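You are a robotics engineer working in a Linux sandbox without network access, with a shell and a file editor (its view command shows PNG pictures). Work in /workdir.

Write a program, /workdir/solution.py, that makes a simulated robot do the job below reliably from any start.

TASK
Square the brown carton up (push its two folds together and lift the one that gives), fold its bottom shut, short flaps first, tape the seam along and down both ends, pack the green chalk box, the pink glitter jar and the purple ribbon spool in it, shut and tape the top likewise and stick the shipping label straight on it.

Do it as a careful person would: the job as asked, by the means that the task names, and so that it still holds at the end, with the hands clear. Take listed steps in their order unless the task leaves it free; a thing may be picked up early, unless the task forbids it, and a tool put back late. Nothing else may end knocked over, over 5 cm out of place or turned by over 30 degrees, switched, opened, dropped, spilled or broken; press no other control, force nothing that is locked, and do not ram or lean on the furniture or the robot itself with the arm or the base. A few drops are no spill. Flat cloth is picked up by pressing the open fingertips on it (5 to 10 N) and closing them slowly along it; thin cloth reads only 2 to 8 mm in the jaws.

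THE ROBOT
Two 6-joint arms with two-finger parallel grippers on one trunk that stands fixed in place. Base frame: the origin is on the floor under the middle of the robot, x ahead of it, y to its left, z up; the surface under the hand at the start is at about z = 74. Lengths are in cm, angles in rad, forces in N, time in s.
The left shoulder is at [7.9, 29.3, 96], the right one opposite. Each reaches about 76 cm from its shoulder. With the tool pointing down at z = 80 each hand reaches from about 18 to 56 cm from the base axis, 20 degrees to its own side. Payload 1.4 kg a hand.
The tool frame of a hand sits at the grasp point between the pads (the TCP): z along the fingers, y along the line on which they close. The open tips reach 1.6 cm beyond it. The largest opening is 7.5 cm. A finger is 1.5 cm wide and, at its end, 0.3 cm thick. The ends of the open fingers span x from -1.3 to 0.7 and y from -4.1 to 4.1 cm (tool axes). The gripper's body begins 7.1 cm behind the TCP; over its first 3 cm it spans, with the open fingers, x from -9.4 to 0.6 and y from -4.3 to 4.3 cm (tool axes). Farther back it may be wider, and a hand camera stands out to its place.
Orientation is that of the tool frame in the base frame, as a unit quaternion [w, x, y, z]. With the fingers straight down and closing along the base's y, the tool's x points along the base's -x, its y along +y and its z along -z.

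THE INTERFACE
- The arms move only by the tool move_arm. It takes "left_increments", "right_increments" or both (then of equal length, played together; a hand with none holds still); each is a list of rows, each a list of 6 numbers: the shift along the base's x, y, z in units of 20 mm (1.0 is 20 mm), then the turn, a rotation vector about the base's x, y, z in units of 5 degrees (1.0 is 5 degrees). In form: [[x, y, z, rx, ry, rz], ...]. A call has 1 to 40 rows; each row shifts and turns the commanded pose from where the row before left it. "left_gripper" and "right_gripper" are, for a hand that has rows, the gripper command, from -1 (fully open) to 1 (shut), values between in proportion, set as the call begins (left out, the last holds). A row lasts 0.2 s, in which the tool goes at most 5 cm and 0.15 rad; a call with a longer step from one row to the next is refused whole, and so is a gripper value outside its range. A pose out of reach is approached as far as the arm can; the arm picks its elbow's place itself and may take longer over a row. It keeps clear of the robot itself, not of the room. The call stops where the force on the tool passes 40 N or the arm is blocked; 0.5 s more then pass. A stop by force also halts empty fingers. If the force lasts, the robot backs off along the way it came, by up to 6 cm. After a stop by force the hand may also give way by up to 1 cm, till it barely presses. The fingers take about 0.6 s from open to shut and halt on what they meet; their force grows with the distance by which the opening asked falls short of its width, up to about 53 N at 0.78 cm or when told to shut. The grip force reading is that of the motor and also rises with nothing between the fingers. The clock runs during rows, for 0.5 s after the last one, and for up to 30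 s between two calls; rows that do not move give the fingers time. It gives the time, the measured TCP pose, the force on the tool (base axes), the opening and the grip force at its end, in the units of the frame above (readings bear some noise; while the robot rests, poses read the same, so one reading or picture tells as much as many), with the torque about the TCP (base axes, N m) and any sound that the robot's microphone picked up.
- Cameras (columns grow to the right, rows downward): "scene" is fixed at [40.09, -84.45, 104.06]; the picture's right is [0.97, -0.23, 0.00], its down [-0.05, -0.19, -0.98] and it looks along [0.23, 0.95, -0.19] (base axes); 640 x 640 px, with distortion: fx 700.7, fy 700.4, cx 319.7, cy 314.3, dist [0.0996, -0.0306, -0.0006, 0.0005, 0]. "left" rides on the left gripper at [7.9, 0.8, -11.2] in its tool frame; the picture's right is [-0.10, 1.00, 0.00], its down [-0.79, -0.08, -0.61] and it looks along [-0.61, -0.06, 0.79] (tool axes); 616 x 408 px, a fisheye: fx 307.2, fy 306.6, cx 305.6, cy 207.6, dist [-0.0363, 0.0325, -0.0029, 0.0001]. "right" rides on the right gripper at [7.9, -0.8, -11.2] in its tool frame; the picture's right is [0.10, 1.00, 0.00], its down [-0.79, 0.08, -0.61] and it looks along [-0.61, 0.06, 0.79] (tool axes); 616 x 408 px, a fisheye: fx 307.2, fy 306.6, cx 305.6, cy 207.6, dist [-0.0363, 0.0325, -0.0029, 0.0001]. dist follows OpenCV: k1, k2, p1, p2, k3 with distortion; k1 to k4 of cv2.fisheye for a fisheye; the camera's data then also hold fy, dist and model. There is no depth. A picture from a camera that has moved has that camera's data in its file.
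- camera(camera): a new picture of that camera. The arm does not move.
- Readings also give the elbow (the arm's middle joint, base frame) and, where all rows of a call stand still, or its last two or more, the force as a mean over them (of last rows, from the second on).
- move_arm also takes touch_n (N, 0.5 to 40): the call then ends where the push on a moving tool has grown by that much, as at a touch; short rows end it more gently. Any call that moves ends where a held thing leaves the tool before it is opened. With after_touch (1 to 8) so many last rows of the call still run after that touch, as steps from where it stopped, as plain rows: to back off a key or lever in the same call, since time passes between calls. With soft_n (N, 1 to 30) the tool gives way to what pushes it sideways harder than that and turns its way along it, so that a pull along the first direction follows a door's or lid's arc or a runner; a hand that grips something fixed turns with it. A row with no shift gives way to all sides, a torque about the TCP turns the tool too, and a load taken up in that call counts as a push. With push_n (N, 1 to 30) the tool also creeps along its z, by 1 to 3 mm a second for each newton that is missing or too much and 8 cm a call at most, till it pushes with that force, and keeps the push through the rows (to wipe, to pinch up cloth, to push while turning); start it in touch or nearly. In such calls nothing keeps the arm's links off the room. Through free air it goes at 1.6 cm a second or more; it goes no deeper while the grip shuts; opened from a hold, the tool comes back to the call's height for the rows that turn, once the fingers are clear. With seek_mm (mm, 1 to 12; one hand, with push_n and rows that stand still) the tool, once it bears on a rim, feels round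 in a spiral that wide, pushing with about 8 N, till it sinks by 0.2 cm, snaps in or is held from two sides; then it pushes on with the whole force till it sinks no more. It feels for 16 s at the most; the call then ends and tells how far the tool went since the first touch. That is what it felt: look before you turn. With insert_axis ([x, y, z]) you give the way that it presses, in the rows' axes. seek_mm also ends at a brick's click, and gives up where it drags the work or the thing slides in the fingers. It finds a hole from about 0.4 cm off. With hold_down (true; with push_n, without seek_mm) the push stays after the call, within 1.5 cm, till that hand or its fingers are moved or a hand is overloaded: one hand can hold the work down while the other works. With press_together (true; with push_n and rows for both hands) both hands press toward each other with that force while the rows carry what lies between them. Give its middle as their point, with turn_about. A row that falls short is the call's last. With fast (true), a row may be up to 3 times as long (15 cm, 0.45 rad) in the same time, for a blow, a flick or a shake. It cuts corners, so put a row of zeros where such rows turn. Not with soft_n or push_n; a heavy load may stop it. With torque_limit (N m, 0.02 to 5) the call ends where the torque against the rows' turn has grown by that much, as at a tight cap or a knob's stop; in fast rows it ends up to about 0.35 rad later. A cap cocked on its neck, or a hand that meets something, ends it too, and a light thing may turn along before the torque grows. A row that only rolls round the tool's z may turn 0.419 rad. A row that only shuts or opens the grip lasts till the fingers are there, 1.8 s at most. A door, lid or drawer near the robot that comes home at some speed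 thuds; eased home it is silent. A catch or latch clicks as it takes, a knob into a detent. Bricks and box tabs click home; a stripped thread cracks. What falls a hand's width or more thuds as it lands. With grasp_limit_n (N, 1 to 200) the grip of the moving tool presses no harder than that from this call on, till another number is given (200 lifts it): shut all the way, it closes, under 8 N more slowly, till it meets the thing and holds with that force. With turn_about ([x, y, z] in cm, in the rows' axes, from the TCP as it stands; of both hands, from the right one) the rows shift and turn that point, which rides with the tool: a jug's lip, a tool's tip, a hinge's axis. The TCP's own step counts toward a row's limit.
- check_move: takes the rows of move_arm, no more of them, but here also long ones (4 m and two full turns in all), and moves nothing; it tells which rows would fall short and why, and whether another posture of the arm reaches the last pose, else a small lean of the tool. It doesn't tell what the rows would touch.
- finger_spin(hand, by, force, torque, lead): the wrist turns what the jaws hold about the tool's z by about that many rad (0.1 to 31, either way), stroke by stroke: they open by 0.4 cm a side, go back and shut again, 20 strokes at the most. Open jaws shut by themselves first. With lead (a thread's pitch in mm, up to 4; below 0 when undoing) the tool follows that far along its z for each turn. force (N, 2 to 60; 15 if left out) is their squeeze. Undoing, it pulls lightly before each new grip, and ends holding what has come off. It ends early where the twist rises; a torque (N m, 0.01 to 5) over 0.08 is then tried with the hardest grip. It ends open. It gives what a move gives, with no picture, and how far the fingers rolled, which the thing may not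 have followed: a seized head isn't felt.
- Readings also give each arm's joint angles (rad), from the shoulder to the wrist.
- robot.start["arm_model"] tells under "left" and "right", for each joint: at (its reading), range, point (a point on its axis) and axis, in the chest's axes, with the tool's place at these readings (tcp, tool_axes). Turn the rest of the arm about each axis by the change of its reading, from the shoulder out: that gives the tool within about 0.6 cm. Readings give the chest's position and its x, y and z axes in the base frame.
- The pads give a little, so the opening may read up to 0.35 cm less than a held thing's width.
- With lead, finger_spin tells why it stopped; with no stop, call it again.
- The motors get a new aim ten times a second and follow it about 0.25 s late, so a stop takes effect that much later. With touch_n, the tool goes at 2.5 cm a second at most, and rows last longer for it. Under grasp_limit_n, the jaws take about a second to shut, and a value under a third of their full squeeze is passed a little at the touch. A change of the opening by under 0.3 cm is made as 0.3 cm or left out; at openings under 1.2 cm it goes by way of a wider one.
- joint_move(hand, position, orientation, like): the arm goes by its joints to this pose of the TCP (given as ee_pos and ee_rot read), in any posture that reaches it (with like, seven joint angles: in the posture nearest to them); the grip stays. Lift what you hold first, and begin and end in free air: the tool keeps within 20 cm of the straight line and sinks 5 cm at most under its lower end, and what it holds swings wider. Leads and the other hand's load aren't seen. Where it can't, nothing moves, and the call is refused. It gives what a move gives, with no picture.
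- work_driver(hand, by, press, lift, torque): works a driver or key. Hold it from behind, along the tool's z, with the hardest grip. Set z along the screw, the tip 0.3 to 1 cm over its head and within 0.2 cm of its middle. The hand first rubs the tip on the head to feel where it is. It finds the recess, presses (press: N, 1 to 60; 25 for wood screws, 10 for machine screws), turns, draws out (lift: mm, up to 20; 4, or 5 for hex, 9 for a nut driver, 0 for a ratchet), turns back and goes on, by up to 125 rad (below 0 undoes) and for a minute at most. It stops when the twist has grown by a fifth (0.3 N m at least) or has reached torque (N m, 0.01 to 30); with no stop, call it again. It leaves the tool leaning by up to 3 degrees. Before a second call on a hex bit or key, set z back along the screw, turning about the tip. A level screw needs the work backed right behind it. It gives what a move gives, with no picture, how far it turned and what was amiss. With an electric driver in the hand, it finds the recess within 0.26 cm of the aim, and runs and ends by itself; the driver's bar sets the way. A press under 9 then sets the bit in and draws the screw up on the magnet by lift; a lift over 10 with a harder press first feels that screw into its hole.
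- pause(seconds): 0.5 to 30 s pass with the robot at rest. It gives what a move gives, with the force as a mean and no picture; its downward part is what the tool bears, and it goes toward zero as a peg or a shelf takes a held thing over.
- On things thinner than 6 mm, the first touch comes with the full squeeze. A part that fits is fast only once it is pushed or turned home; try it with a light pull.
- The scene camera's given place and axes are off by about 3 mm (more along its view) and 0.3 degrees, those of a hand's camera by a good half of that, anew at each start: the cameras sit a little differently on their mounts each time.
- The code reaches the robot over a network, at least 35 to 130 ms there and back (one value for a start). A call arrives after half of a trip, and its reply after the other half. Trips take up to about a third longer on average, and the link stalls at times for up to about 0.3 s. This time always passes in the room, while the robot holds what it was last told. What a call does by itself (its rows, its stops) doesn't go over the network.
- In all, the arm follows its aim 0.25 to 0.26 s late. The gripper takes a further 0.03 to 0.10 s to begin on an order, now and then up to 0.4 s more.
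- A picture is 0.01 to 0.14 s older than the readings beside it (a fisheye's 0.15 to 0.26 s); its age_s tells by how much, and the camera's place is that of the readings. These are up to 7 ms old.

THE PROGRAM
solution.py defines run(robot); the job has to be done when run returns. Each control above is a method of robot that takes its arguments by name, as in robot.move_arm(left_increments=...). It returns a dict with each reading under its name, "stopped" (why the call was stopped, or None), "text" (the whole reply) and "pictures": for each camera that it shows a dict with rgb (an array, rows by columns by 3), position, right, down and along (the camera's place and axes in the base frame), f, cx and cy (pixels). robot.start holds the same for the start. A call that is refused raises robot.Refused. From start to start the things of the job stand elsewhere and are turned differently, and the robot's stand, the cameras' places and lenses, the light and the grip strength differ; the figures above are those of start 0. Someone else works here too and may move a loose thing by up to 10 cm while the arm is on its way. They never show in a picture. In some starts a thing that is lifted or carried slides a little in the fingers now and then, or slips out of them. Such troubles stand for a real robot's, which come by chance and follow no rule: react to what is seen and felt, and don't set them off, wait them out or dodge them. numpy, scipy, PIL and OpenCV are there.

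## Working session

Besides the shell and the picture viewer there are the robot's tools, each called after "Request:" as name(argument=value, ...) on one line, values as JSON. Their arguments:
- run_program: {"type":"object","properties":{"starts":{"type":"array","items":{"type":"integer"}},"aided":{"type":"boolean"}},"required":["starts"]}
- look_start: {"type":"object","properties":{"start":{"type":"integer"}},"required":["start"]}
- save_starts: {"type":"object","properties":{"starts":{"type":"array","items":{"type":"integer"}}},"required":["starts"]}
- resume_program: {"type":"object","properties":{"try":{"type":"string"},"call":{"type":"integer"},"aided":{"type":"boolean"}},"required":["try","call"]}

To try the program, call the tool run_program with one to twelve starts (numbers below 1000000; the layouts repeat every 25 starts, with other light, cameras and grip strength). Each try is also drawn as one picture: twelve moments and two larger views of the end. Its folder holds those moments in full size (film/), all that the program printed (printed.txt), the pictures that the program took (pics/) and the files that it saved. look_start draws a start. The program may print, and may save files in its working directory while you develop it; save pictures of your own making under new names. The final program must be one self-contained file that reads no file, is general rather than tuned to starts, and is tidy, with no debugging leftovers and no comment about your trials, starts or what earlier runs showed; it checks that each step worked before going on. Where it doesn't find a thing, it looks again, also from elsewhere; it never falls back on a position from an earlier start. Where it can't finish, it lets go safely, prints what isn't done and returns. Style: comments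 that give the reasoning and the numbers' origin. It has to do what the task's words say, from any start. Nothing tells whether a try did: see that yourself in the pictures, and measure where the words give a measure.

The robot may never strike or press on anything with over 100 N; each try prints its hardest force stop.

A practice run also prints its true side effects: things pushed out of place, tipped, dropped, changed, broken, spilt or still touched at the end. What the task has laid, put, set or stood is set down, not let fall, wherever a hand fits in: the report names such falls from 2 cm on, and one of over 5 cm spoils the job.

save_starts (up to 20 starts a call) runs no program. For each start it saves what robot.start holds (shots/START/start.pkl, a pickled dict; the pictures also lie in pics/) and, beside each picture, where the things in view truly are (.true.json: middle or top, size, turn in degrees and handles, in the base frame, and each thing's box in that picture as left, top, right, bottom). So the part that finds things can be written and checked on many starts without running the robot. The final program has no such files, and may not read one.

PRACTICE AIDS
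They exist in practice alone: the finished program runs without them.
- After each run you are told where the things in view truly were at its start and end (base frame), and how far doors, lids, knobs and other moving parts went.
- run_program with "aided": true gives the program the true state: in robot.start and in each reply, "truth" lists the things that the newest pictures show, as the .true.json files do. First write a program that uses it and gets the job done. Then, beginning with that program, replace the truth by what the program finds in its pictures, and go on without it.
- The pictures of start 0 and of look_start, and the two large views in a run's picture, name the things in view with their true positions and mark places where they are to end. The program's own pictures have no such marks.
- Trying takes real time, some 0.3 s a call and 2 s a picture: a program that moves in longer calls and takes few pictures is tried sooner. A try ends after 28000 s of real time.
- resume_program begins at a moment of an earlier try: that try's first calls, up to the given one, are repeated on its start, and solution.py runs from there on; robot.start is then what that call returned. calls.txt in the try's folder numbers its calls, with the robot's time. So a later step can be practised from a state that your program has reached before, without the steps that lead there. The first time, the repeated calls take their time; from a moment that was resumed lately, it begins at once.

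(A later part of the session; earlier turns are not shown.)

```bash
cd /workdir; wc -l src/*.py; cat build.py; cat tools/exp_all.py; cat src/90_main.py
```

```text
   131 src/00_head.py
   277 src/10_arm.py
   138 src/15_room.py
   135 src/20_view.py
   114 src/22_fit.py
    91 src/25_shapes.py
   102 src/28_look.py
   131 src/30_calib.py
    94 src/35_carton.py
   143 src/38_square.py
   131 src/40_box.py
   100 src/50_flaps.py
   143 src/60_tape.py
   108 src/70_pack.py
    63 src/75_label.py
   152 src/80_plan.py
   110 src/90_main.py
   116 src/dev.py
  2279 total
#!/usr/bin/env python3
"""build.py [exp file] [run folder:checkpoint name]  -> solution.py (dev build)"""
import sys,glob,base64,pickle,os
os.chdir('/workdir')
exp=sys.argv[1] if len(sys.argv)>1 else 'exp.py'
s=''.join(open(f).read() for f in sorted(glob.glob('src/[0-9]*.py')))+open('src/dev.py').read()
ck='None'
if len(sys.argv)>2:
    run,name=sys.argv[2].split(':'); d=sorted(glob.glob(f'runs/{run}*'),key=len)[0]; raw=open(f'{d}/ckpt_{name}.pkl','rb').read()
    ck=repr(base64.b64encode(raw).decode()); print('resume',os.path.basename(d),'call',pickle.loads(raw)[0])
s+=f'CKPT={ck}\n'+open(exp).read()
compile(s,'solution.py','exec'); open('solution.py','w').write(s)
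def experiment(robot):
    job=Job(Rig(Counted(robot))); steps(job,0,12)


# ---------------------------------------------------------------- the job
# Each step looks at what is there and does what is still missing, so it can be taken again.

class Job:
    def __init__(self, rig):
        self.rig, self.carton, self.gun_home = rig, None, None

    def look_round(self):
        survey(self.rig)
        self.gun_home = self.rig.things["gun"]

    def make_room(self):
        rig = self.rig
        self.work, working = choose_work(rig)
        self.packing, packing = choose_packing(rig, self.work)
        self.squaring, squaring = choose_squaring(rig, self.work)
        self.swept = np.vstack([working, packing])
        everything = np.vstack([self.swept, squaring, dots(rig.room["flat carton"])])
        # The nearest things first: they may bar the way to the others.
        for name in sorted(ITEMS, key=lambda name: np.hypot(*(rig.things[name].p[:2] - (6, 30)))):
            clear_item(rig, name, everything, 2)
        # The gun is turned on the table for the working grip; at once if it is in the way anyhow.
        self.stage, _ = choose("lay the gun", gun_places(rig, self.swept, (CARRY_GRIP, WORK_GRIP)))
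        if to_block(squaring, *rig.room["gun"]) < 1.5:
            both = [option for option in gun_places(rig, everything, (CARRY_GRIP, WORK_GRIP)) if option[0] > 0.6]
            aside, _ = choose("lay the gun aside", both or gun_places(rig, everything, [CARRY_GRIP]))
            self.stage = aside if both else self.stage
            move_gun(rig, aside)

    def square(self):
        rig = self.rig
        if "flat carton" in rig.room:
            for _ in range(8):
                if alike(measure_flat(rig), self.squaring, 1.8, 6):
                    break
                drag_flat(rig, self.squaring)
            else:
                raise Trouble("the flat carton does not slide into place")
            self.carton = square_up(rig)
        see_carton(rig, self.carton)

    def stand(self):
        if self.carton.lying:
            stand_up(self.rig, self.carton, self.work)
            see_carton(self.rig, self.carton)

    def fold(self):
        rig, carton = self.rig, self.carton
        for _ in range(9):
            if carton.flaps[2:].max() < 20 and not alike(carton.place, self.work, 2.5, 7):
                carry_carton(rig, carton, self.work)
            elif carton.flaps[:2].min() < 60:
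                fold_short(rig, carton)
            elif carton.flaps[2:].min() < 25:
                crease_long(rig, carton, -1 if carton.flaps[3] < 25 else 1)
            else:
                return
            see_carton(rig, carton)
        raise Trouble("the flaps do not stay folded")

    def tape(self):
        rig, carton = self.rig, self.carton
        park(rig, "left")
        move_gun(rig, self.stage)
        take_gun(rig, WORK_GRIP)
        tape_seam(rig, carton)
        lay_gun(rig, self.stage)
        views = see_carton(rig, carton)
        dump_views(f'tape{int(carton.sealed)}.pkl', views, carton=carton)  # DEV

    def turn_over(self):
        rig, carton = self.rig, self.carton
        for _ in range(5):
            if carton.sealed and not carton.lying:
                return
            # After its first quarter turn its middle lies 3 cm beyond the work place, to end there.
            quarter_turn(rig, carton, self.work if carton.lying else self.work @ Pose(-3 * Y))
            see_carton(rig, carton)
        raise Trouble("the carton does not turn over")

    def pack(self):
        rig, carton = self.rig, self.carton
        for name in ITEMS:
            if name in rig.things:
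                for _ in range(3):
                    if not alike(carton.place, self.packing, 2.5, 8):
                        carry_carton(rig, carton, self.packing)
                        see_carton(rig, carton)
                clear_item(rig, name, dots(rig.room["carton"]), 3)
                pack_item(rig, name, carton)
                see_carton(rig, carton)

    def label(self):
        take_label(self.rig)
        stick_label(self.rig, self.carton)
        views = see_carton(self.rig, self.carton)
        dump_views('labelled.pkl', views, carton=self.carton)  # DEV

    def tidy(self):
        park(self.rig, "left")
        move_gun(self.rig, self.gun_home)
        park(self.rig, "right")


STEPS = [("find the things", Job.look_round), ("make room", Job.make_room), ("square the carton", Job.square),
         ("stand it up", Job.stand), ("fold its bottom", Job.fold), ("tape its bottom", Job.tape),
         ("turn it over", Job.turn_over), ("pack it", Job.pack), ("fold its top", Job.fold), ("tape its top", Job.tape),
         ("stick the label on", Job.label), ("put the gun back", Job.tidy)]
```

```bash
cd /workdir; cat src/00_head.py src/10_arm.py
```

```text
"""Square, tape, pack, seal and label a shipping carton with two soft arms."""
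from copy import copy
from itertools import islice, product

import cv2
import numpy as np
from scipy.ndimage import gaussian_filter, map_coordinates, maximum_filter, minimum_filter, uniform_filter
from scipy.optimize import least_squares, minimize
from scipy.signal import fftconvolve
from scipy.spatial.distance import cdist
from scipy.spatial.transform import Rotation

TABLE = 74.0  # height of the work top, cm
SIDES = {"left": 1, "right": -1}  # the sign of y on each arm's side
OTHER = {"left": "right", "right": "left"}


class Trouble(Exception):
    """A step did not work."""


class Halted(Trouble):
    """The robot ended a move early: it met something, or lost what it held."""


# ---------------------------------------------------------------- geometry

def vec(*values):
    return np.array(values, float)


X, Y, Z = np.eye(3)
NO_PUSH = np.zeros(3)
DOWN = np.diag([-1.0, 1.0, -1.0])  # fingers down, closing along the base's y


def unit(v):
    v = np.asarray(v, float)
    return v / np.linalg.norm(v)


def exp(v):
    """Rotation matrix of a rotation vector (rad)."""
    return cv2.Rodrigues(np.asarray(v, float).copy())[0]


def log(R):
    return Rotation.from_matrix(R).as_rotvec()


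def rot(axis, degrees):
    return exp(unit(axis) * np.radians(degrees))


def sind(degrees):
    return np.sin(np.radians(degrees))


def cosd(degrees):
    return np.cos(np.radians(degrees))


def heading(v):
    return np.degrees(np.arctan2(v[1], v[0]))


def wrap(degrees, period=360.0):
    return (degrees + period / 2) % period - period / 2


def axes(z, x=None, y=None):
    """Tool orientation with the fingers along z, and x (or y) as near as can be to the one given."""
    z = unit(z)
    if x is not None:
        x = unit(x - z * (x @ z))
        return np.column_stack([x, np.cross(z, x), z])
    y = unit(y - z * (y @ z))
    return np.column_stack([np.cross(y, z), y, z])


class Pose:
    """A frame: origin p and axes R (columns). a @ b chains frames; a(points) maps points."""

    def __init__(self, p=(0, 0, 0), R=np.eye(3)):
        self.p, self.R = np.array(p, float), np.array(R, float)

    def __matmul__(self, other):
        return Pose(self(other.p), self.R @ other.R)

    def __call__(self, points):
        return np.asarray(points, float) @ self.R.T + self.p

    def __add__(self, shift):
        return Pose(self.p + shift, self.R)

    def inv(self):
        return Pose(-self.R.T @ self.p, self.R.T)

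    def turned(self, R, about):
        return Pose(about + R @ (self.p - about), R @ self.R)

    def toward(self, other, t):
        return Pose(self.p + t * (other.p - self.p), exp(t * log(other.R @ self.R.T)) @ self.R)


TIP = vec(-0.1, 0, 1.6)  # middle of the shut fingertips in the tool frame


def tip_at(point, R, tip=TIP):
    """The tool pose that has its fingertips (or another point of it) at point."""
    return Pose(point - R @ tip, R)


def aslant(bearing, lean):
    """Tool axes with the fingers down and the camera's side toward bearing; the hand leans that
    way by lean degrees."""
    out = rot(Z, bearing) @ X
    return axes(-out * sind(lean) - Z * cosd(lean), x=out)


def flat(x, y, yaw, z=TABLE):
    return Pose((x, y, z), rot(Z, yaw))


def numbers_of(pose):
    """x, y and heading of a level frame."""
    return vec(*pose.p[:2], heading(pose.R[:, 0]))


def alike(a, b, cm, degrees):
    return np.linalg.norm(a.p - b.p) < cm and np.degrees(np.linalg.norm(log(a.R @ b.R.T))) < degrees


# ---------------------------------------------------------------- the arms
# Link lengths and joint ranges are those of robot.start["arm_model"], reduced to
# the six joints that move: turret, shoulder, elbow, wrist pitch, wrist swing, roll.

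UPPER, FORE, FORE_BEND = 26.4, np.hypot(24.5, 6.0), np.arctan2(6.0, 24.5)
WRIST, HAND, HAND_SIDE = 7.4, 16.63, 4.4
LOW = vec(-2.583, -1.536, 0.035, -1.536, 0.035, -2.059)
HIGH = vec(3.019, 2.059, 3.054, 1.536, 3.107, 2.059)
AHEAD = np.array([[0, 0, 1.0], [0, 1, 0], [-1, 0, 0]])  # the tool with a straight wrist
# The servos act as springs (N m/rad: force reading against lag) with dry friction
# (N m: lag at rest times stiffness). Both are fed forward.
STIFFNESS = vec(80, 80, 80, 10, 10, 10)
FRICTION = vec(0.33, 1.05, 0.8, 0.105, 0.095, 0.07)
# Beyond the encoders the links bend (rad per N m) and have a little play (rad).
BENDING = np.radians([0.1, 0.11, 0.06, 0.45, 0.45, 0.45])
PLAY = np.radians([0.16, 0.04, 0.04, 0.03, 0.07, 0.0])
CAMERA = vec(7.9, 0, -11.2)  # about where a hand's camera sits in the tool frame


def inverse(side, pose):
    """Joint angles for a tool pose, and how far (rad) they are from any limit (< 0: no reach)."""
    g, R = SIDES[side], pose.R
    w = pose.p - HAND * R[:, 2] - HAND_SIDE * R[:, 0] - (6, 30 * g, 96)
    turret = np.arctan2(w[1], w[0])
    c, s = np.cos(turret), np.sin(turret)
    M = np.array([[c, s, 0], [-s, c, 0], [0, 0, 1]]) @ R @ AHEAD.T
    swing, roll = np.arcsin(np.clip(M[1, 0], -1, 1)), np.arctan2(-M[1, 2], M[1, 1])
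    pitch = (np.arctan2(-M[2, 0], M[0, 0]) + np.pi / 2) % (2 * np.pi) - np.pi / 2
    r, h = np.hypot(w[0], w[1]) - 2 - WRIST * np.cos(pitch), w[2] + WRIST * np.sin(pitch)
    span = np.hypot(r, h)
    bend = np.arccos(np.clip((span ** 2 - UPPER ** 2 - FORE ** 2) / (2 * UPPER * FORE), -1, 1))
    shoulder = np.arctan2(r, h) - np.arctan2(FORE * np.sin(bend), UPPER + FORE * np.cos(bend))
    elbow = bend + FORE_BEND
    q = vec(-g * turret, shoulder, elbow, pitch + np.pi / 2 - shoulder - elbow,
            np.pi / 2 + g * swing, -g * roll)
    return q, min((q - LOW).min(), (HIGH - q).min(), (UPPER + FORE - span) / 10)


def chain(side, q):
    """The tool pose, and a point on each joint's axis and its direction."""
    g = SIDES[side]
    out, across = vec(np.cos(q[0]), -g * np.sin(q[0]), 0), vec(g * np.sin(q[0]), np.cos(q[0]), 0)
    base = vec(6, 30 * g, 96)
    shoulder = base + 2 * out
    elbow = shoulder + UPPER * (np.sin(q[1]) * out + np.cos(q[1]) * Z)
    lean = q[1] + q[2] - FORE_BEND
    wrist = elbow + FORE * (np.sin(lean) * out + np.cos(lean) * Z)
    lean = q[1] + q[2] + q[3]
    ahead = np.sin(lean) * out + np.cos(lean) * Z
    up = np.cross(ahead, across)
    hub = wrist + WRIST * ahead
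    z = np.sin(q[4]) * ahead - g * np.cos(q[4]) * across
    y0 = np.cross(up, z)
    x, y = -np.cos(q[5]) * up - g * np.sin(q[5]) * y0, np.cos(q[5]) * y0 - g * np.sin(q[5]) * up
    pose = Pose(hub + HAND * z + HAND_SIDE * x, np.column_stack([x, y, z]))
    return (pose, np.array([base, shoulder, elbow, wrist, hub, hub]),
            np.array([-g * Z, across, across, across, g * up, -g * z]))


def forward(side, q):
    return chain(side, q)[0]


def torques(side, q, force, point):
    """Joint torques (N m) of a force (N, base axes) at a point of the tool (tool frame)."""
    pose, points, directions = chain(side, q)
    return (np.cross(pose(point) - points, force) * directions).sum(1) / 100


def own_weight(side, q):
    """Joint torques of the arm's own weight; rough masses, as they only scale BENDING."""
    pose, points, directions = chain(side, q)
    places = [points[1:3].mean(0), points[2:4].mean(0), points[3:5].mean(0), points[4],
              points[4] + 7 * pose.R[:, 2]]
    total = np.zeros(6)
    for carried_by, mass, place in zip((2, 3, 4, 4, 6), (1.4, 1.0, 0.45, 0.35, 0.75), places):
        moment = (np.cross(place - points, -9.81 * mass * Z) * directions).sum(1) / 100
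        total[:carried_by] += moment[:carried_by]
    return total


class Arm:
    """One arm: what it is told, where it is meant to be, and how its readings err."""

    def __init__(self, side):
        self.side = side
        self.error = np.zeros(15)  # joint zeros (rad), hand mount (cm, rad), arm's foot (cm)
        self.told = None  # the robot's commanded pose
        self.aim = None  # where the tool is truly meant to be
        self.read = None  # joint readings at the last reply
        self.way = np.zeros(6)  # way in which each joint last went, -1 to 1
        self.trim = np.zeros(6)  # what settling has added to the joint commands
        self.weight, self.weight_at = 0.0, np.zeros(3)  # N, and its place in the tool frame
        self.holds = None  # the name of what the hand carries, and the grip on it
        self.held = np.zeros((0, 4))  # balls (tool frame) round that
        self.push, self.push_at = np.zeros(3), TIP  # force that the tool is to exert

    def load(self, q, push):
        return (torques(self.side, q, -self.weight * Z, self.weight_at)
                - torques(self.side, q, push, self.push_at))

    def flex(self, q, push):
        return BENDING * (own_weight(self.side, q) + self.load(q, push)) - PLAY * self.way

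    def true_pose(self, q, flex, error=None):
        e = self.error if error is None else error
        return forward(self.side, q + e[:6] + flex) @ Pose(e[6:9], exp(e[9:12])) + e[12:]

    def where(self):
        return self.true_pose(self.read, self.flex(self.read, self.push))

    def joints(self, pose, push=None):
        """The readings at which the tool is truly at pose, and their margin to the limits."""
        e = self.error
        q, margin = inverse(self.side, (pose + -e[12:]) @ Pose(e[6:9], exp(e[9:12])).inv())
        reach = margin if q[2] < FORE_BEND + 0.6 else 1.0
        q = q - e[:6] - self.flex(q, self.push if push is None else push)
        return q, min(reach, (q - LOW).min(), (HIGH - q).min())

    def command(self, q, push):
        """Joint commands that hold the readings q against friction and load."""
        return q + self.trim + (FRICTION * self.way - self.load(q, push)) / STIFFNESS


class Rig:
    """Moves both arms in true coordinates."""

    def __init__(self, robot):
        self.robot = robot
        self.arms = {side: Arm(side) for side in SIDES}
        self.things = {}  # name -> where each thing was last seen or put
        self.room = {}  # name -> the block that it takes up
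        self.greys = {}  # camera -> the table's colour in its last picture
        self.scene_error = Pose()  # where the fixed camera is, from where it is said to be
        self.sounds = ""  # all that the microphone has picked up
        self.take(robot.start)
        for side, arm in self.arms.items():
            arm.told, arm.aim = self.reading(side), arm.where()

    def reading(self, side):
        w, x, y, z = self.reply[side + "_ee_rot"]
        return Pose(self.reply[side + "_ee_pos"], Rotation.from_quat([x, y, z, w]).as_matrix())

    def take(self, reply):
        self.reply = reply
        self.sounds += " ".join(str(text) for name, text in reply.items() if "hear" in name)
        for side, arm in self.arms.items():
            arm.read = inverse(side, self.reading(side))[0]

    def where(self, side):
        return self.arms[side].where()

    def aim(self, side):
        return self.arms[side].aim

    def gap(self, side):
        return self.reply[side + "_finger_gap"]

    def margin(self, side, pose):
        return self.arms[side].joints(pose)[1]

    def play(self, paths, gaps=None, pushes=None, rest=0, **options):
        """Runs paths (side -> a pose for each row). gaps: jaw openings, cm. pushes: forces that
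        the tools are to exert by the last row."""
        count = max(len(path) for path in paths.values())
        told = {}
        for side, path in paths.items():
            arm = self.arms[side]
            first, last = arm.push, np.asarray((pushes or {}).get(side, arm.push), float)
            before, told[side] = arm.joints(arm.aim)[0], []
            for k in range(count + rest):
                push = first + (last - first) * min(1, (k + 1) / count)
                q = arm.joints(path[min(k, len(path) - 1)], push)[0]
                arm.way = np.clip(arm.way + (q - before) / 0.002, -1, 1)
                before = q
                told[side].append(forward(side, np.clip(arm.command(q, push), LOW + 0.015, HIGH - 0.015)))
            arm.aim, arm.push = path[-1], last
        self.send(told, gaps, **options)

    def send(self, told, gaps=None, **options):
        rows = {side: [] for side in told}
        for poses in zip(*told.values()):
            steps = {}
            for side, pose in zip(told, poses):
                arm = self.arms[side]
                steps[side] = np.r_[pose.p - arm.told.p, log(pose.R @ arm.told.R.T)]
                arm.told = pose
            # A row may go 5 cm and 0.15 rad at most; longer ones are split.
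            parts = max(int(max(np.linalg.norm(s[:3]) / 4.9, np.linalg.norm(s[3:]) / 0.148)) + 1
                        for s in steps.values())
            for side, step in steps.items():
                rows[side] += [(np.r_[step[:3] / 2, np.degrees(step[3:]) / 5] / parts).tolist()] * parts
        for first in range(0, len(rows[side]), 40):
            call = dict(options)
            for side in told:
                call[side + "_increments"] = rows[side][first:first + 40]
                if gaps and gaps.get(side) is not None:
                    call[side + "_gripper"] = float(np.clip(1 - 2 * gaps[side] / 7.5, -1, 1))
            self.take(self.robot.move_arm(**call))
            why = self.reply["stopped"] or " ".join(
                str(text) for name, text in self.reply.items() if "out of reach" in name)
            if why:
                # The robot has moved its commanded pose back to the tool.
                for side in told:
                    arm = self.arms[side]
                    arm.told, arm.trim, arm.way = self.reading(side), np.zeros(6), np.zeros(6)
                    arm.aim = arm.where()
                raise Halted(why)

    def line(self, side, *poses, speed=2.0, spin=0.1, start=None):
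        """Straight path through poses, at speed cm and spin rad a row."""
        path, a = [], start or self.aim(side)
        for b in poses:
            n = int(np.ceil(max(np.linalg.norm(b.p - a.p) / speed, np.linalg.norm(log(b.R @ a.R.T)) / spin, 1)))
            path += [a.toward(b, k / n) for k in range(1, n + 1)]
            a = b
        return path

    def swing(self, side, pose, speed=3.5, spin=0.13, start=None):
        """Path on which the joints turn evenly: it never leaves their ranges."""
        a, b = inverse(side, start or self.aim(side))[0], inverse(side, pose)[0]
        fine = [forward(side, a + (b - a) * t) for t in np.linspace(0, 1, 9)]
        n = 8 * max(max(np.linalg.norm(v.p - u.p) / speed, np.linalg.norm(log(v.R @ u.R.T)) / spin)
                    for u, v in zip(fine, fine[1:]))
        n = max(1, int(np.ceil(n)))
        return [forward(side, a + (b - a) * k / n) for k in range(1, n)] + [pose]

    def go(self, side, *poses, speed=2.0, spin=0.1, gap=None, push=None, **options):
        self.play({side: self.line(side, *poses, speed=speed, spin=spin)}, {side: gap},
                         None if push is None else {side: push}, **options)

    def shift(self, side, by, **options):
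        self.go(side, self.aim(side) + np.asarray(by, float), **options)

    def grip(self, side, gap, **options):
        self.play({side: [self.aim(side)]}, {side: gap}, rest=2, **options)

    def lag(self, side, point=TIP):
        """How far a point of the tool is from where it is meant to be."""
        return self.where(side)(point) - self.aim(side)(point)

    def settle(self, *sides, within=0.12, point=TIP, tries=3):
        """In free air: trims the joint commands till the tools are where they are meant to be."""
        for _ in range(tries):
            told = {}
            for side in sides:
                if np.linalg.norm(self.lag(side, point)) > within:
                    arm = self.arms[side]
                    q = arm.joints(arm.aim)[0]
                    miss = q - arm.read
                    way = np.where(np.abs(miss) > 0.0015, np.sign(miss), arm.way)
                    # A joint that must go on is told to go farther; one that must turn back
                    # has its friction fed the other way, and keeps half of what it overshot.
                    arm.trim += np.where(np.abs(miss) > 0.0015, np.where(way * arm.way > 0, 1.0, 0.3), 0) * miss
                    arm.way = way
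                    told[side] = [forward(side, np.clip(arm.command(q, arm.push), LOW + 0.015, HIGH - 0.015))] * 2
            if not told:
                break
            self.send(told)

    def look(self, name):
        """A picture, with a hand camera's place made good by the arm's calibration."""
        picture = self.robot.camera(camera=name)["pictures"][name]
        view = View(picture, self.arms.get(name), self.reading(name) if name in SIDES else None)
        if name not in SIDES:
            view.pose = view.pose @ self.scene_error
        for side, arm in self.arms.items():
            hand = placed(self.where(side), hand_balls(self.gap(side)))
            links, count = arm_balls(side, arm.read, np.zeros((0, 4))), len(FINGER_BALLS)
            view.hide([hand[:count], hand[count:2 * count], hand[2 * count:2 * count + 9], placed(self.where(side), arm.held)])
            if side != name:
                view.hide([hand[2 * count:], links[:4], links[3:10], links[9:]])
        view.balance(self.greys.get(name))
        self.greys[name] = view.grey
        return view
```

```bash
cd /workdir; cat src/15_room.py src/28_look.py src/35_carton.py
```

```text
# ---------------------------------------------------------------- keeping clear
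# Arms are clouds of balls (x, y, z, radius), measured on pictures of one hand taken by the
# other; everything else is a block: a pose and half sizes.

PALM_BALLS = np.array([(x, y, -7.4, 1.9) for x in (-0.8, -4.3, -7.8) for y in (-2.9, 0, 2.9)]
                      + [(-4.4, 0, z, 3.1) for z in (-10.5, -13.5, -16.5)]
                      + [(-7.5, 0, -10, 2.0), (1, 0, -12.5, 1), (3.5, 0, -12.5, 1), (6, 0, -12.5, 1), (8.7, 0, -12.2, 2.0)])
FINGER_BALLS = np.array([(0.2, 0.1, 1.1, 0.5), (-0.8, 0.1, 1.1, 0.5), (-0.1, 0.3, -0.3, 0.85), (-1.5, 0.3, -0.3, 0.85),
                         (-0.4, 0.7, -2.2, 1.2), (-2.6, 0.7, -2.2, 1.2), (-0.6, 1.2, -5, 1.5), (-3, 1.2, -4.7, 1.5),
                         (-5.6, 1.2, -5.3, 1.5), (-8.1, 1.2, -6, 1.5)])
# The slab that carries both arms, with the margin that the robot keeps from it, their turrets and the table.
FIXED = {"stand": (Pose((2, 0, 86.5)), vec(12.7, 42, 3.5)), "table": (Pose((60, 0, TABLE - 20)), vec(40, 99, 20)),
         **{side + " turret": (Pose((7, 30 * g, 95)), vec(7, 7, 7)) for side, g in SIDES.items()}}


def hand_balls(gap):
    finger = FINGER_BALLS + (0, gap / 2, 0, 0)
    return np.vstack([finger, finger * (1, -1, 1, 1), PALM_BALLS])


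def placed(pose, balls):
    return np.column_stack([pose(balls[:, :3]), balls[:, 3]])


def arm_balls(side, q, hand):
    """The hand's balls (tool frame), placed, then 4 of the wrist, 6 of the forearm and 4 of the upper
    arm. These are fitted to where check_move says that the arms would meet."""
    pose, (_, shoulder, elbow, wrist, hub, _), directions = chain(side, q)
    motor, end = hub + 6 * SIDES[side] * directions[4], wrist + 2 * unit(np.cross(wrist - elbow, directions[2]))
    links = np.vstack([motor, np.linspace(hub, wrist, 3), np.linspace(end, elbow, 7)[1:], np.linspace(elbow, shoulder, 6)[1:-1]])
    return np.vstack([placed(pose, hand), np.column_stack([links, [3.7, 3.8, 4.4, 5.2] + [3.8] * 10])])


def to_block(balls, pose, half):
    beyond = np.abs((balls[:, :3] - pose.p) @ pose.R) - half
    return (np.linalg.norm(np.maximum(beyond, 0), axis=1) + np.minimum(beyond.max(1), 0) - balls[:, 3]).min()


def to_balls(a, b):
    return (cdist(a[:, :3], b[:, :3]) - a[:, 3:] - b[:, 3]).min()


def from_trunk(balls):
    return min(to_block(balls, *block) for name, block in FIXED.items() if name != "table")


def clearances(rig, side, gap=None, ignore=()):
    """A function of the joint angles: the distances from that arm to the other and to each block."""
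    def balls(side, gap):
        return np.vstack([hand_balls(max(rig.gap(side), gap or 0)), rig.arms[side].held])

    other = OTHER[side]
    hand, there = balls(side, gap), arm_balls(other, inverse(other, rig.aim(other))[0], balls(other, 0))
    blocks = [block for name, block in {**FIXED, **rig.room}.items() if name not in ignore]
    if "other arm" in ignore:
        there = there[-1:]

    def distances(q):
        here = arm_balls(side, q, hand)
        # The wrist stays well ahead of the turret's axis and of the robot: else the posture flips.
        wrist = here[len(hand) + 1:len(hand) + 4, :2] - (6, 30 * SIDES[side])
        ahead = min((wrist @ (np.cos(q[0]), -SIDES[side] * np.sin(q[0]))).min() - 9, wrist[0, 0])
        arms = min(to_balls(here, there), to_balls(here[:len(hand)], here[-4:])) - 1
        return np.array([ahead, arms] + [to_block(here[:-4], *block) for block in blocks])

    return distances


def route(distances, first, last, raised):
    """Joint angles to pass on a free way: straight, else over the top by way of the raised
    postures (one list for each end), else where two random trees meet."""
    # 2 cm covers the lag of the soft arms; an end that is nearer to something sets its own bound.
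    least = np.minimum(2.0, np.minimum(distances(first), distances(last)) - 0.2)

    def free(a, b):
        parts = np.linspace(0, 1, int(np.abs(b - a).max() / 0.05) + 2)[1:]
        return all((distances(a + (b - a) * t) >= least).all() for t in np.r_[parts[::-4], parts])

    trees = [[[end]] + [[end, q] for q in ups if free(end, q)] for end, ups in zip((first, last), raised)]
    ways = sorted((a + b[::-1] for a in trees[0] for b in trees[1]), key=lambda way: np.abs(np.diff(way, axis=0)).sum())
    for way in ways:
        if all(free(a, b) for a, b in zip(way, way[1:])):
            return way[1:]
    random = np.random.default_rng(0)
    for k in range(2000):
        mine, others = trees[k % 2], trees[1 - k % 2]
        branch = mine[random.integers(len(mine))]
        q = branch[-1] + random.normal(0, (0.15, 0.2, 0.2, 0.25, 0.25, 0.25)) + 0.15 * (others[0][0] - branch[-1])
        q = np.clip(q, LOW + 0.12, HIGH - 0.12)
        if q[2] < FORE_BEND + 0.3 or not free(branch[-1], q):
            continue
        mine.append(branch + [q])
        near = min(others, key=lambda b: np.abs(b[-1] - q).max())
        if free(q, near[-1]):
            way = (mine[-1] + near[::-1])[::1 if k % 2 == 0 else -1]
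            kept, i = [], 0
            while i < len(way) - 1:
                i = next(j for j in range(len(way) - 1, i, -1) if j == i + 1 or free(way[i], way[j]))
                kept.append(way[i])
            return kept
    raise Trouble("found no free way for an arm")


def eased(rig, side, pose):
    """pose, leaning toward the shoulder as far as the wrist needs: high up it cannot point down."""
    across = np.cross(pose.p - (6, 30 * SIDES[side], 0), Z)
    leans = (pose.turned(rot(across, angle), pose.p) for angle in range(0, 60, 2))
    return next((lean for lean in leans if rig.margin(side, lean) > 0.08), pose)


def ease(rig, side, poses, gap=7.5, ignore=()):
    """How comfortably an arm takes all these poses: the least of its distance from things (cm)
    and its joints' margin (tenths of a rad)."""
    least = 10 * min(rig.margin(side, pose) for pose in poses)
    if least > 0:
        distances = clearances(rig, side, gap, ignore)
        least = min(least, *(distances(inverse(side, pose)[0]).min() for pose in poses))
    return least


def rise(rig, side, by, **options):
    rig.go(side, *[eased(rig, side, rig.aim(side) + h * Z) for h in np.linspace(0, by, int(by / 3) + 2)[1:]], **options)


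def travel(rig, side, pose, gap=None, rest=0, speed=3.2):
    """Takes one hand to pose through free air."""
    def raised(pose):
        q = inverse(side, pose)[0]
        ups = [inverse(side, pose + rise * Z) for rise in (4, 8, 14, 20)]
        return [up for up, margin in ups if margin > 0.1] + [q - (0, tilt, 0, 0, 0, 0) for tilt in (0.25, 0.5)]

    here, path = rig.aim(side), []
    rig.arms[side].trim = np.zeros(6)  # it held for the last posture only
    for q in route(clearances(rig, side, gap), inverse(side, here)[0], inverse(side, pose)[0], (raised(here), raised(pose))):
        path += rig.swing(side, forward(side, q), speed=speed, start=path[-1] if path else here)
    rig.play({side: path}, {side: gap}, rest=rest)


# ---------------------------------------------------------------- looking for things

PARK = {side: Pose((27, 52 * g, 99), rot(Y, -20) @ DOWN) for side, g in SIDES.items()}
GAZE = unit((-0.34, 0, 0.94))  # a line of sight (tool axes) that passes clear over the fingers


def vantages(rig, side, target, distances, tilts, through=()):
    """Joint angles, line of sight and tool pose of the ways in which a hand's camera can look at
    target from those distances and angles to the vertical, unhindered but by the blocks in through."""
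    blocks = [block for name, block in rig.room.items() if name not in through]
    clear, found = clearances(rig, side), []
    for distance, tilt, bearing in product(distances, tilts, range(0, 360, 30)):
        ray = rot(Z, bearing) @ vec(sind(tilt), 0, -cosd(tilt))
        sight = np.array([(*target - back * ray, 1.0) for back in np.arange(3, distance, 1.5)])
        if all(to_block(sight, *block) > 0 for block in blocks):
            for roll in range(0, 360, 30):
                pose = tip_at(target - distance * ray, rot(ray, roll) @ axes(ray, x=X) @ axes(GAZE, x=X).T, CAMERA)
                q, margin = inverse(side, pose)
                if margin > 0.17 and clear(q).min() > 2:
                    found.append((q, ray, pose))
    return found


def look_from(rig, side, pose):
    travel(rig, side, pose, rest=2)
    return rig.look(side)


def outlooks(rig, side, target, distances=(24, 32, 42), tilts=(10, 30, 50), through=()):
    """Pictures of target, one after the other, each from the handiest place not yet tried."""
    options = vantages(rig, side, target, distances, tilts, through)
    while options:
        _, ray, pose = min(options, key=lambda option: np.abs(option[0] - rig.arms[side].read).sum())
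        options = [option for option in options if option[1] @ ray < cosd(25)]
        yield look_from(rig, side, pose)


def block_at(name, pose):
    return pose @ BLOCKS[name][0], BLOCKS[name][1]


def put(rig, name, pose):
    rig.things[name], rig.room[name] = pose, block_at(name, pose)


def recognise(rig, views, name, area=EVERYWHERE):
    """Notes a thing's place if the views show it. A true fit agrees in 60 to 80 % of the pixels
    or of the rim (print and glare take the rest), a chance one in under 35 %."""
    pose, quality = search(views, name, area, [block for other, block in rig.room.items() if other != name])
    note("  sees", name, pose and numbers_of(pose), quality, len(views))  # DEV
    if quality > 0.4:
        if name in ("flat carton", "chalk box") and name in rig.things and pose.R[:, 0] @ rig.things[name].R[:, 0] < 0:
            pose = pose @ Pose(R=rot(Z, 180))  # their outlines look the same from both ends
        put(rig, name, pose)
    return quality > 0.4


def find(rig, name, side):
    """Looks for a thing round its last place, then all over the table."""
    if name in rig.things:
        middle, views = rig.things[name](CLUES[name][1] if name in CLUES else 2 * Z), []
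        for view in islice(outlooks(rig, side, middle, through=[name]), 4):
            views.append(view)
            if len(views) > 1 and recognise(rig, views, name, (middle[:2] - 16, middle[:2] + 16)):
                return rig.things[name]
    views = []
    for side, g in SIDES.items():
        park(rig, OTHER[side])
        for x, y in product((40, 60), (5, 30, 55)):
            views += islice(outlooks(rig, side, vec(x, g * y - 15, TABLE + 3), through=["unseen"]), 1)
    if not recognise(rig, views, name):
        raise Trouble(f"the {name} is not to be found")
    return rig.things[name]


def park(rig, side):
    if not alike(rig.aim(side), PARK[side], 3, 10):
        travel(rig, side, PARK[side])


def close_in(rig, side, name, choose, gap, hover=6.0):
    """Takes the open hand over a thing and looks once more, as someone may have moved it
    meanwhile. choose(thing's pose) gives the grip in its frame. Returns its pose and the grip."""
    for _ in range(4):
        before = rig.things[name]
        grip = choose(before)
        travel(rig, side, eased(rig, side, before @ grip + hover * Z), gap=gap, rest=2)
        view = rig.look(side)
        if name in SHAPES:
            now, quality = refine([view], name, [before])
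        else:
            now, quality = search([view], name, (before.p[:2] - 5, before.p[:2] + 5))
        note("  hover", name, now and numbers_of(before.inv() @ now), quality)  # DEV
        if quality > 0.35 and alike(now, before, 1.5, 8):
            put(rig, name, now)
            return now, grip
        if alike(find(rig, name, side), before, 0.7, 4):
            travel(rig, side, eased(rig, side, before @ grip + hover * Z), gap=gap)
            return rig.things[name], grip
    raise Trouble(f"the {name} does not stay in its place")


# ---------------------------------------------------------------- the squared carton
# Its place is a frame on the table under its middle: x along the seams and toward the left
# arm, y toward the robot. Its working end faces up, or, while it lies, the robot.

HALF = vec(10.35, 7.33, 5.28)  # half of the shut carton's outer size
FLAP = 7.0
CREASE = 5.1  # from the middle to the long flaps' creases; the short ones' are 0.4 nearer
OPEN_HALF = CREASE + FLAP


class Carton:
    def __init__(self, place):
        self.place, self.lying, self.shear = place, True, 0.0
        self.flaps = np.zeros(4)  # at the working end: left, right, near, far; 0 is open, 90 shut
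        self.sealed = False  # whether the other end is taped

    def middle(self):
        return self.place + Z * (HALF[1] * cosd(self.shear) if self.lying else HALF[2] if self.sealed else OPEN_HALF)

    def lid(self):
        """The frame level with the creases of the upper long flaps."""
        return self.middle() + CREASE * Z

    def top(self):
        """The frame on the upper face of the shut flaps."""
        return self.middle() + HALF[2] * Z

    def parts(self):
        body = self.middle() @ Pose(R=rot(X, -90 * self.lying))
        along, across, sheets = 10.3 * X, 7.3 * vec(sind(self.shear), cosd(self.shear), 0), []
        for out, side, crease, angle in zip((along, -along, across, -across), (across, across, along, along),
                                            (4.7, 4.7, CREASE, CREASE), self.flaps):
            sheets.append([out + g * side + z * Z for g in (1, -1) for z in (CREASE, -CREASE)])
            for end, angle in ((1, angle), (-1, 90 * self.sealed)):
                flap = FLAP * (end * Z * cosd(angle) - unit(out) * sind(angle))
                sheets.append([out + g * (side - 0.65 * unit(side)) + end * crease * Z + t * flap for g in (1, -1) for t in (0, 1)])
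        return [(body(sheet), "card") for sheet in sheets]

    def block(self):
        corners = self.place.inv()(np.vstack([sheet for sheet, _ in self.parts()]))
        return self.place @ Pose((corners.max(0) + corners.min(0)) / 2), np.ptp(corners, axis=0) / 2

    def fit(self, views):
        """Corrects place, shear and flaps to the carton's outline in the views. Returns how well it fits."""
        def model(x, y, yaw, shear):
            self.place, self.shear = flat(x, y, yaw), shear
            return self.parts()

        def with_flap(k, angle):
            self.flaps[k] = angle
            # A flap that is seen against card only keeps the angle it is meant to have.
            return sum(patch.evidence(self.parts()) for patch in patches) - 3 * abs(angle - meant[k])

        patches, meant = patches_of(views, self.middle().p, 25), self.flaps.copy()
        numbers, _ = fit(patches, model, [(*numbers_of(self.place), self.shear)], vec(3, 3, 10, 8))
        model(*numbers)
        for k in range(4):
            self.flaps[k] = max(range(-20, 101, 5), key=lambda angle: with_flap(k, angle))
        numbers, quality = fit(patches, model, [numbers], vec(0.7, 0.7, 3, 3))
        model(*numbers)
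        return quality


def see_carton(rig, carton, sides=SIDES):
    """Measures the carton from the fixed camera and from each hand; returns the pictures."""
    rig.room["carton"] = carton.block()
    hands = [outlooks(rig, side, carton.middle().p, (37, 45), (35, 55), ["carton"]) for side in sides]
    views, meant = [], dict(vars(carton))
    for _ in range(3):
        views = [view for hand in hands for view in islice(hand, 1)] + [rig.look("scene")] + views[:len(sides)]
        vars(carton).update(meant, flaps=meant["flaps"].copy())
        quality = carton.fit(views)
        compare(rig, carton, quality, views)  # DEV
        if quality > 0.72:
            rig.room["carton"] = carton.block()
            return views
    raise Trouble("the carton does not look as it should")


def confirm(rig, carton):
    """With the hands about to touch it: makes sure that nobody has moved the carton meanwhile."""
    seen, patches = copy(carton), patches_of([rig.look("scene")], carton.middle().p, 25)

    def model(x, y, yaw):
        seen.place = flat(x, y, yaw)
        return seen.parts()

    if patches:
        numbers, quality = fit(patches, model, [numbers_of(carton.place)], vec(3, 3, 10))
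        note("  confirm", numbers - numbers_of(carton.place), quality, agreement(patches, carton.parts()))  # DEV
        if quality > agreement(patches, carton.parts()) + 0.12:
            raise Trouble("the carton has been moved")
```

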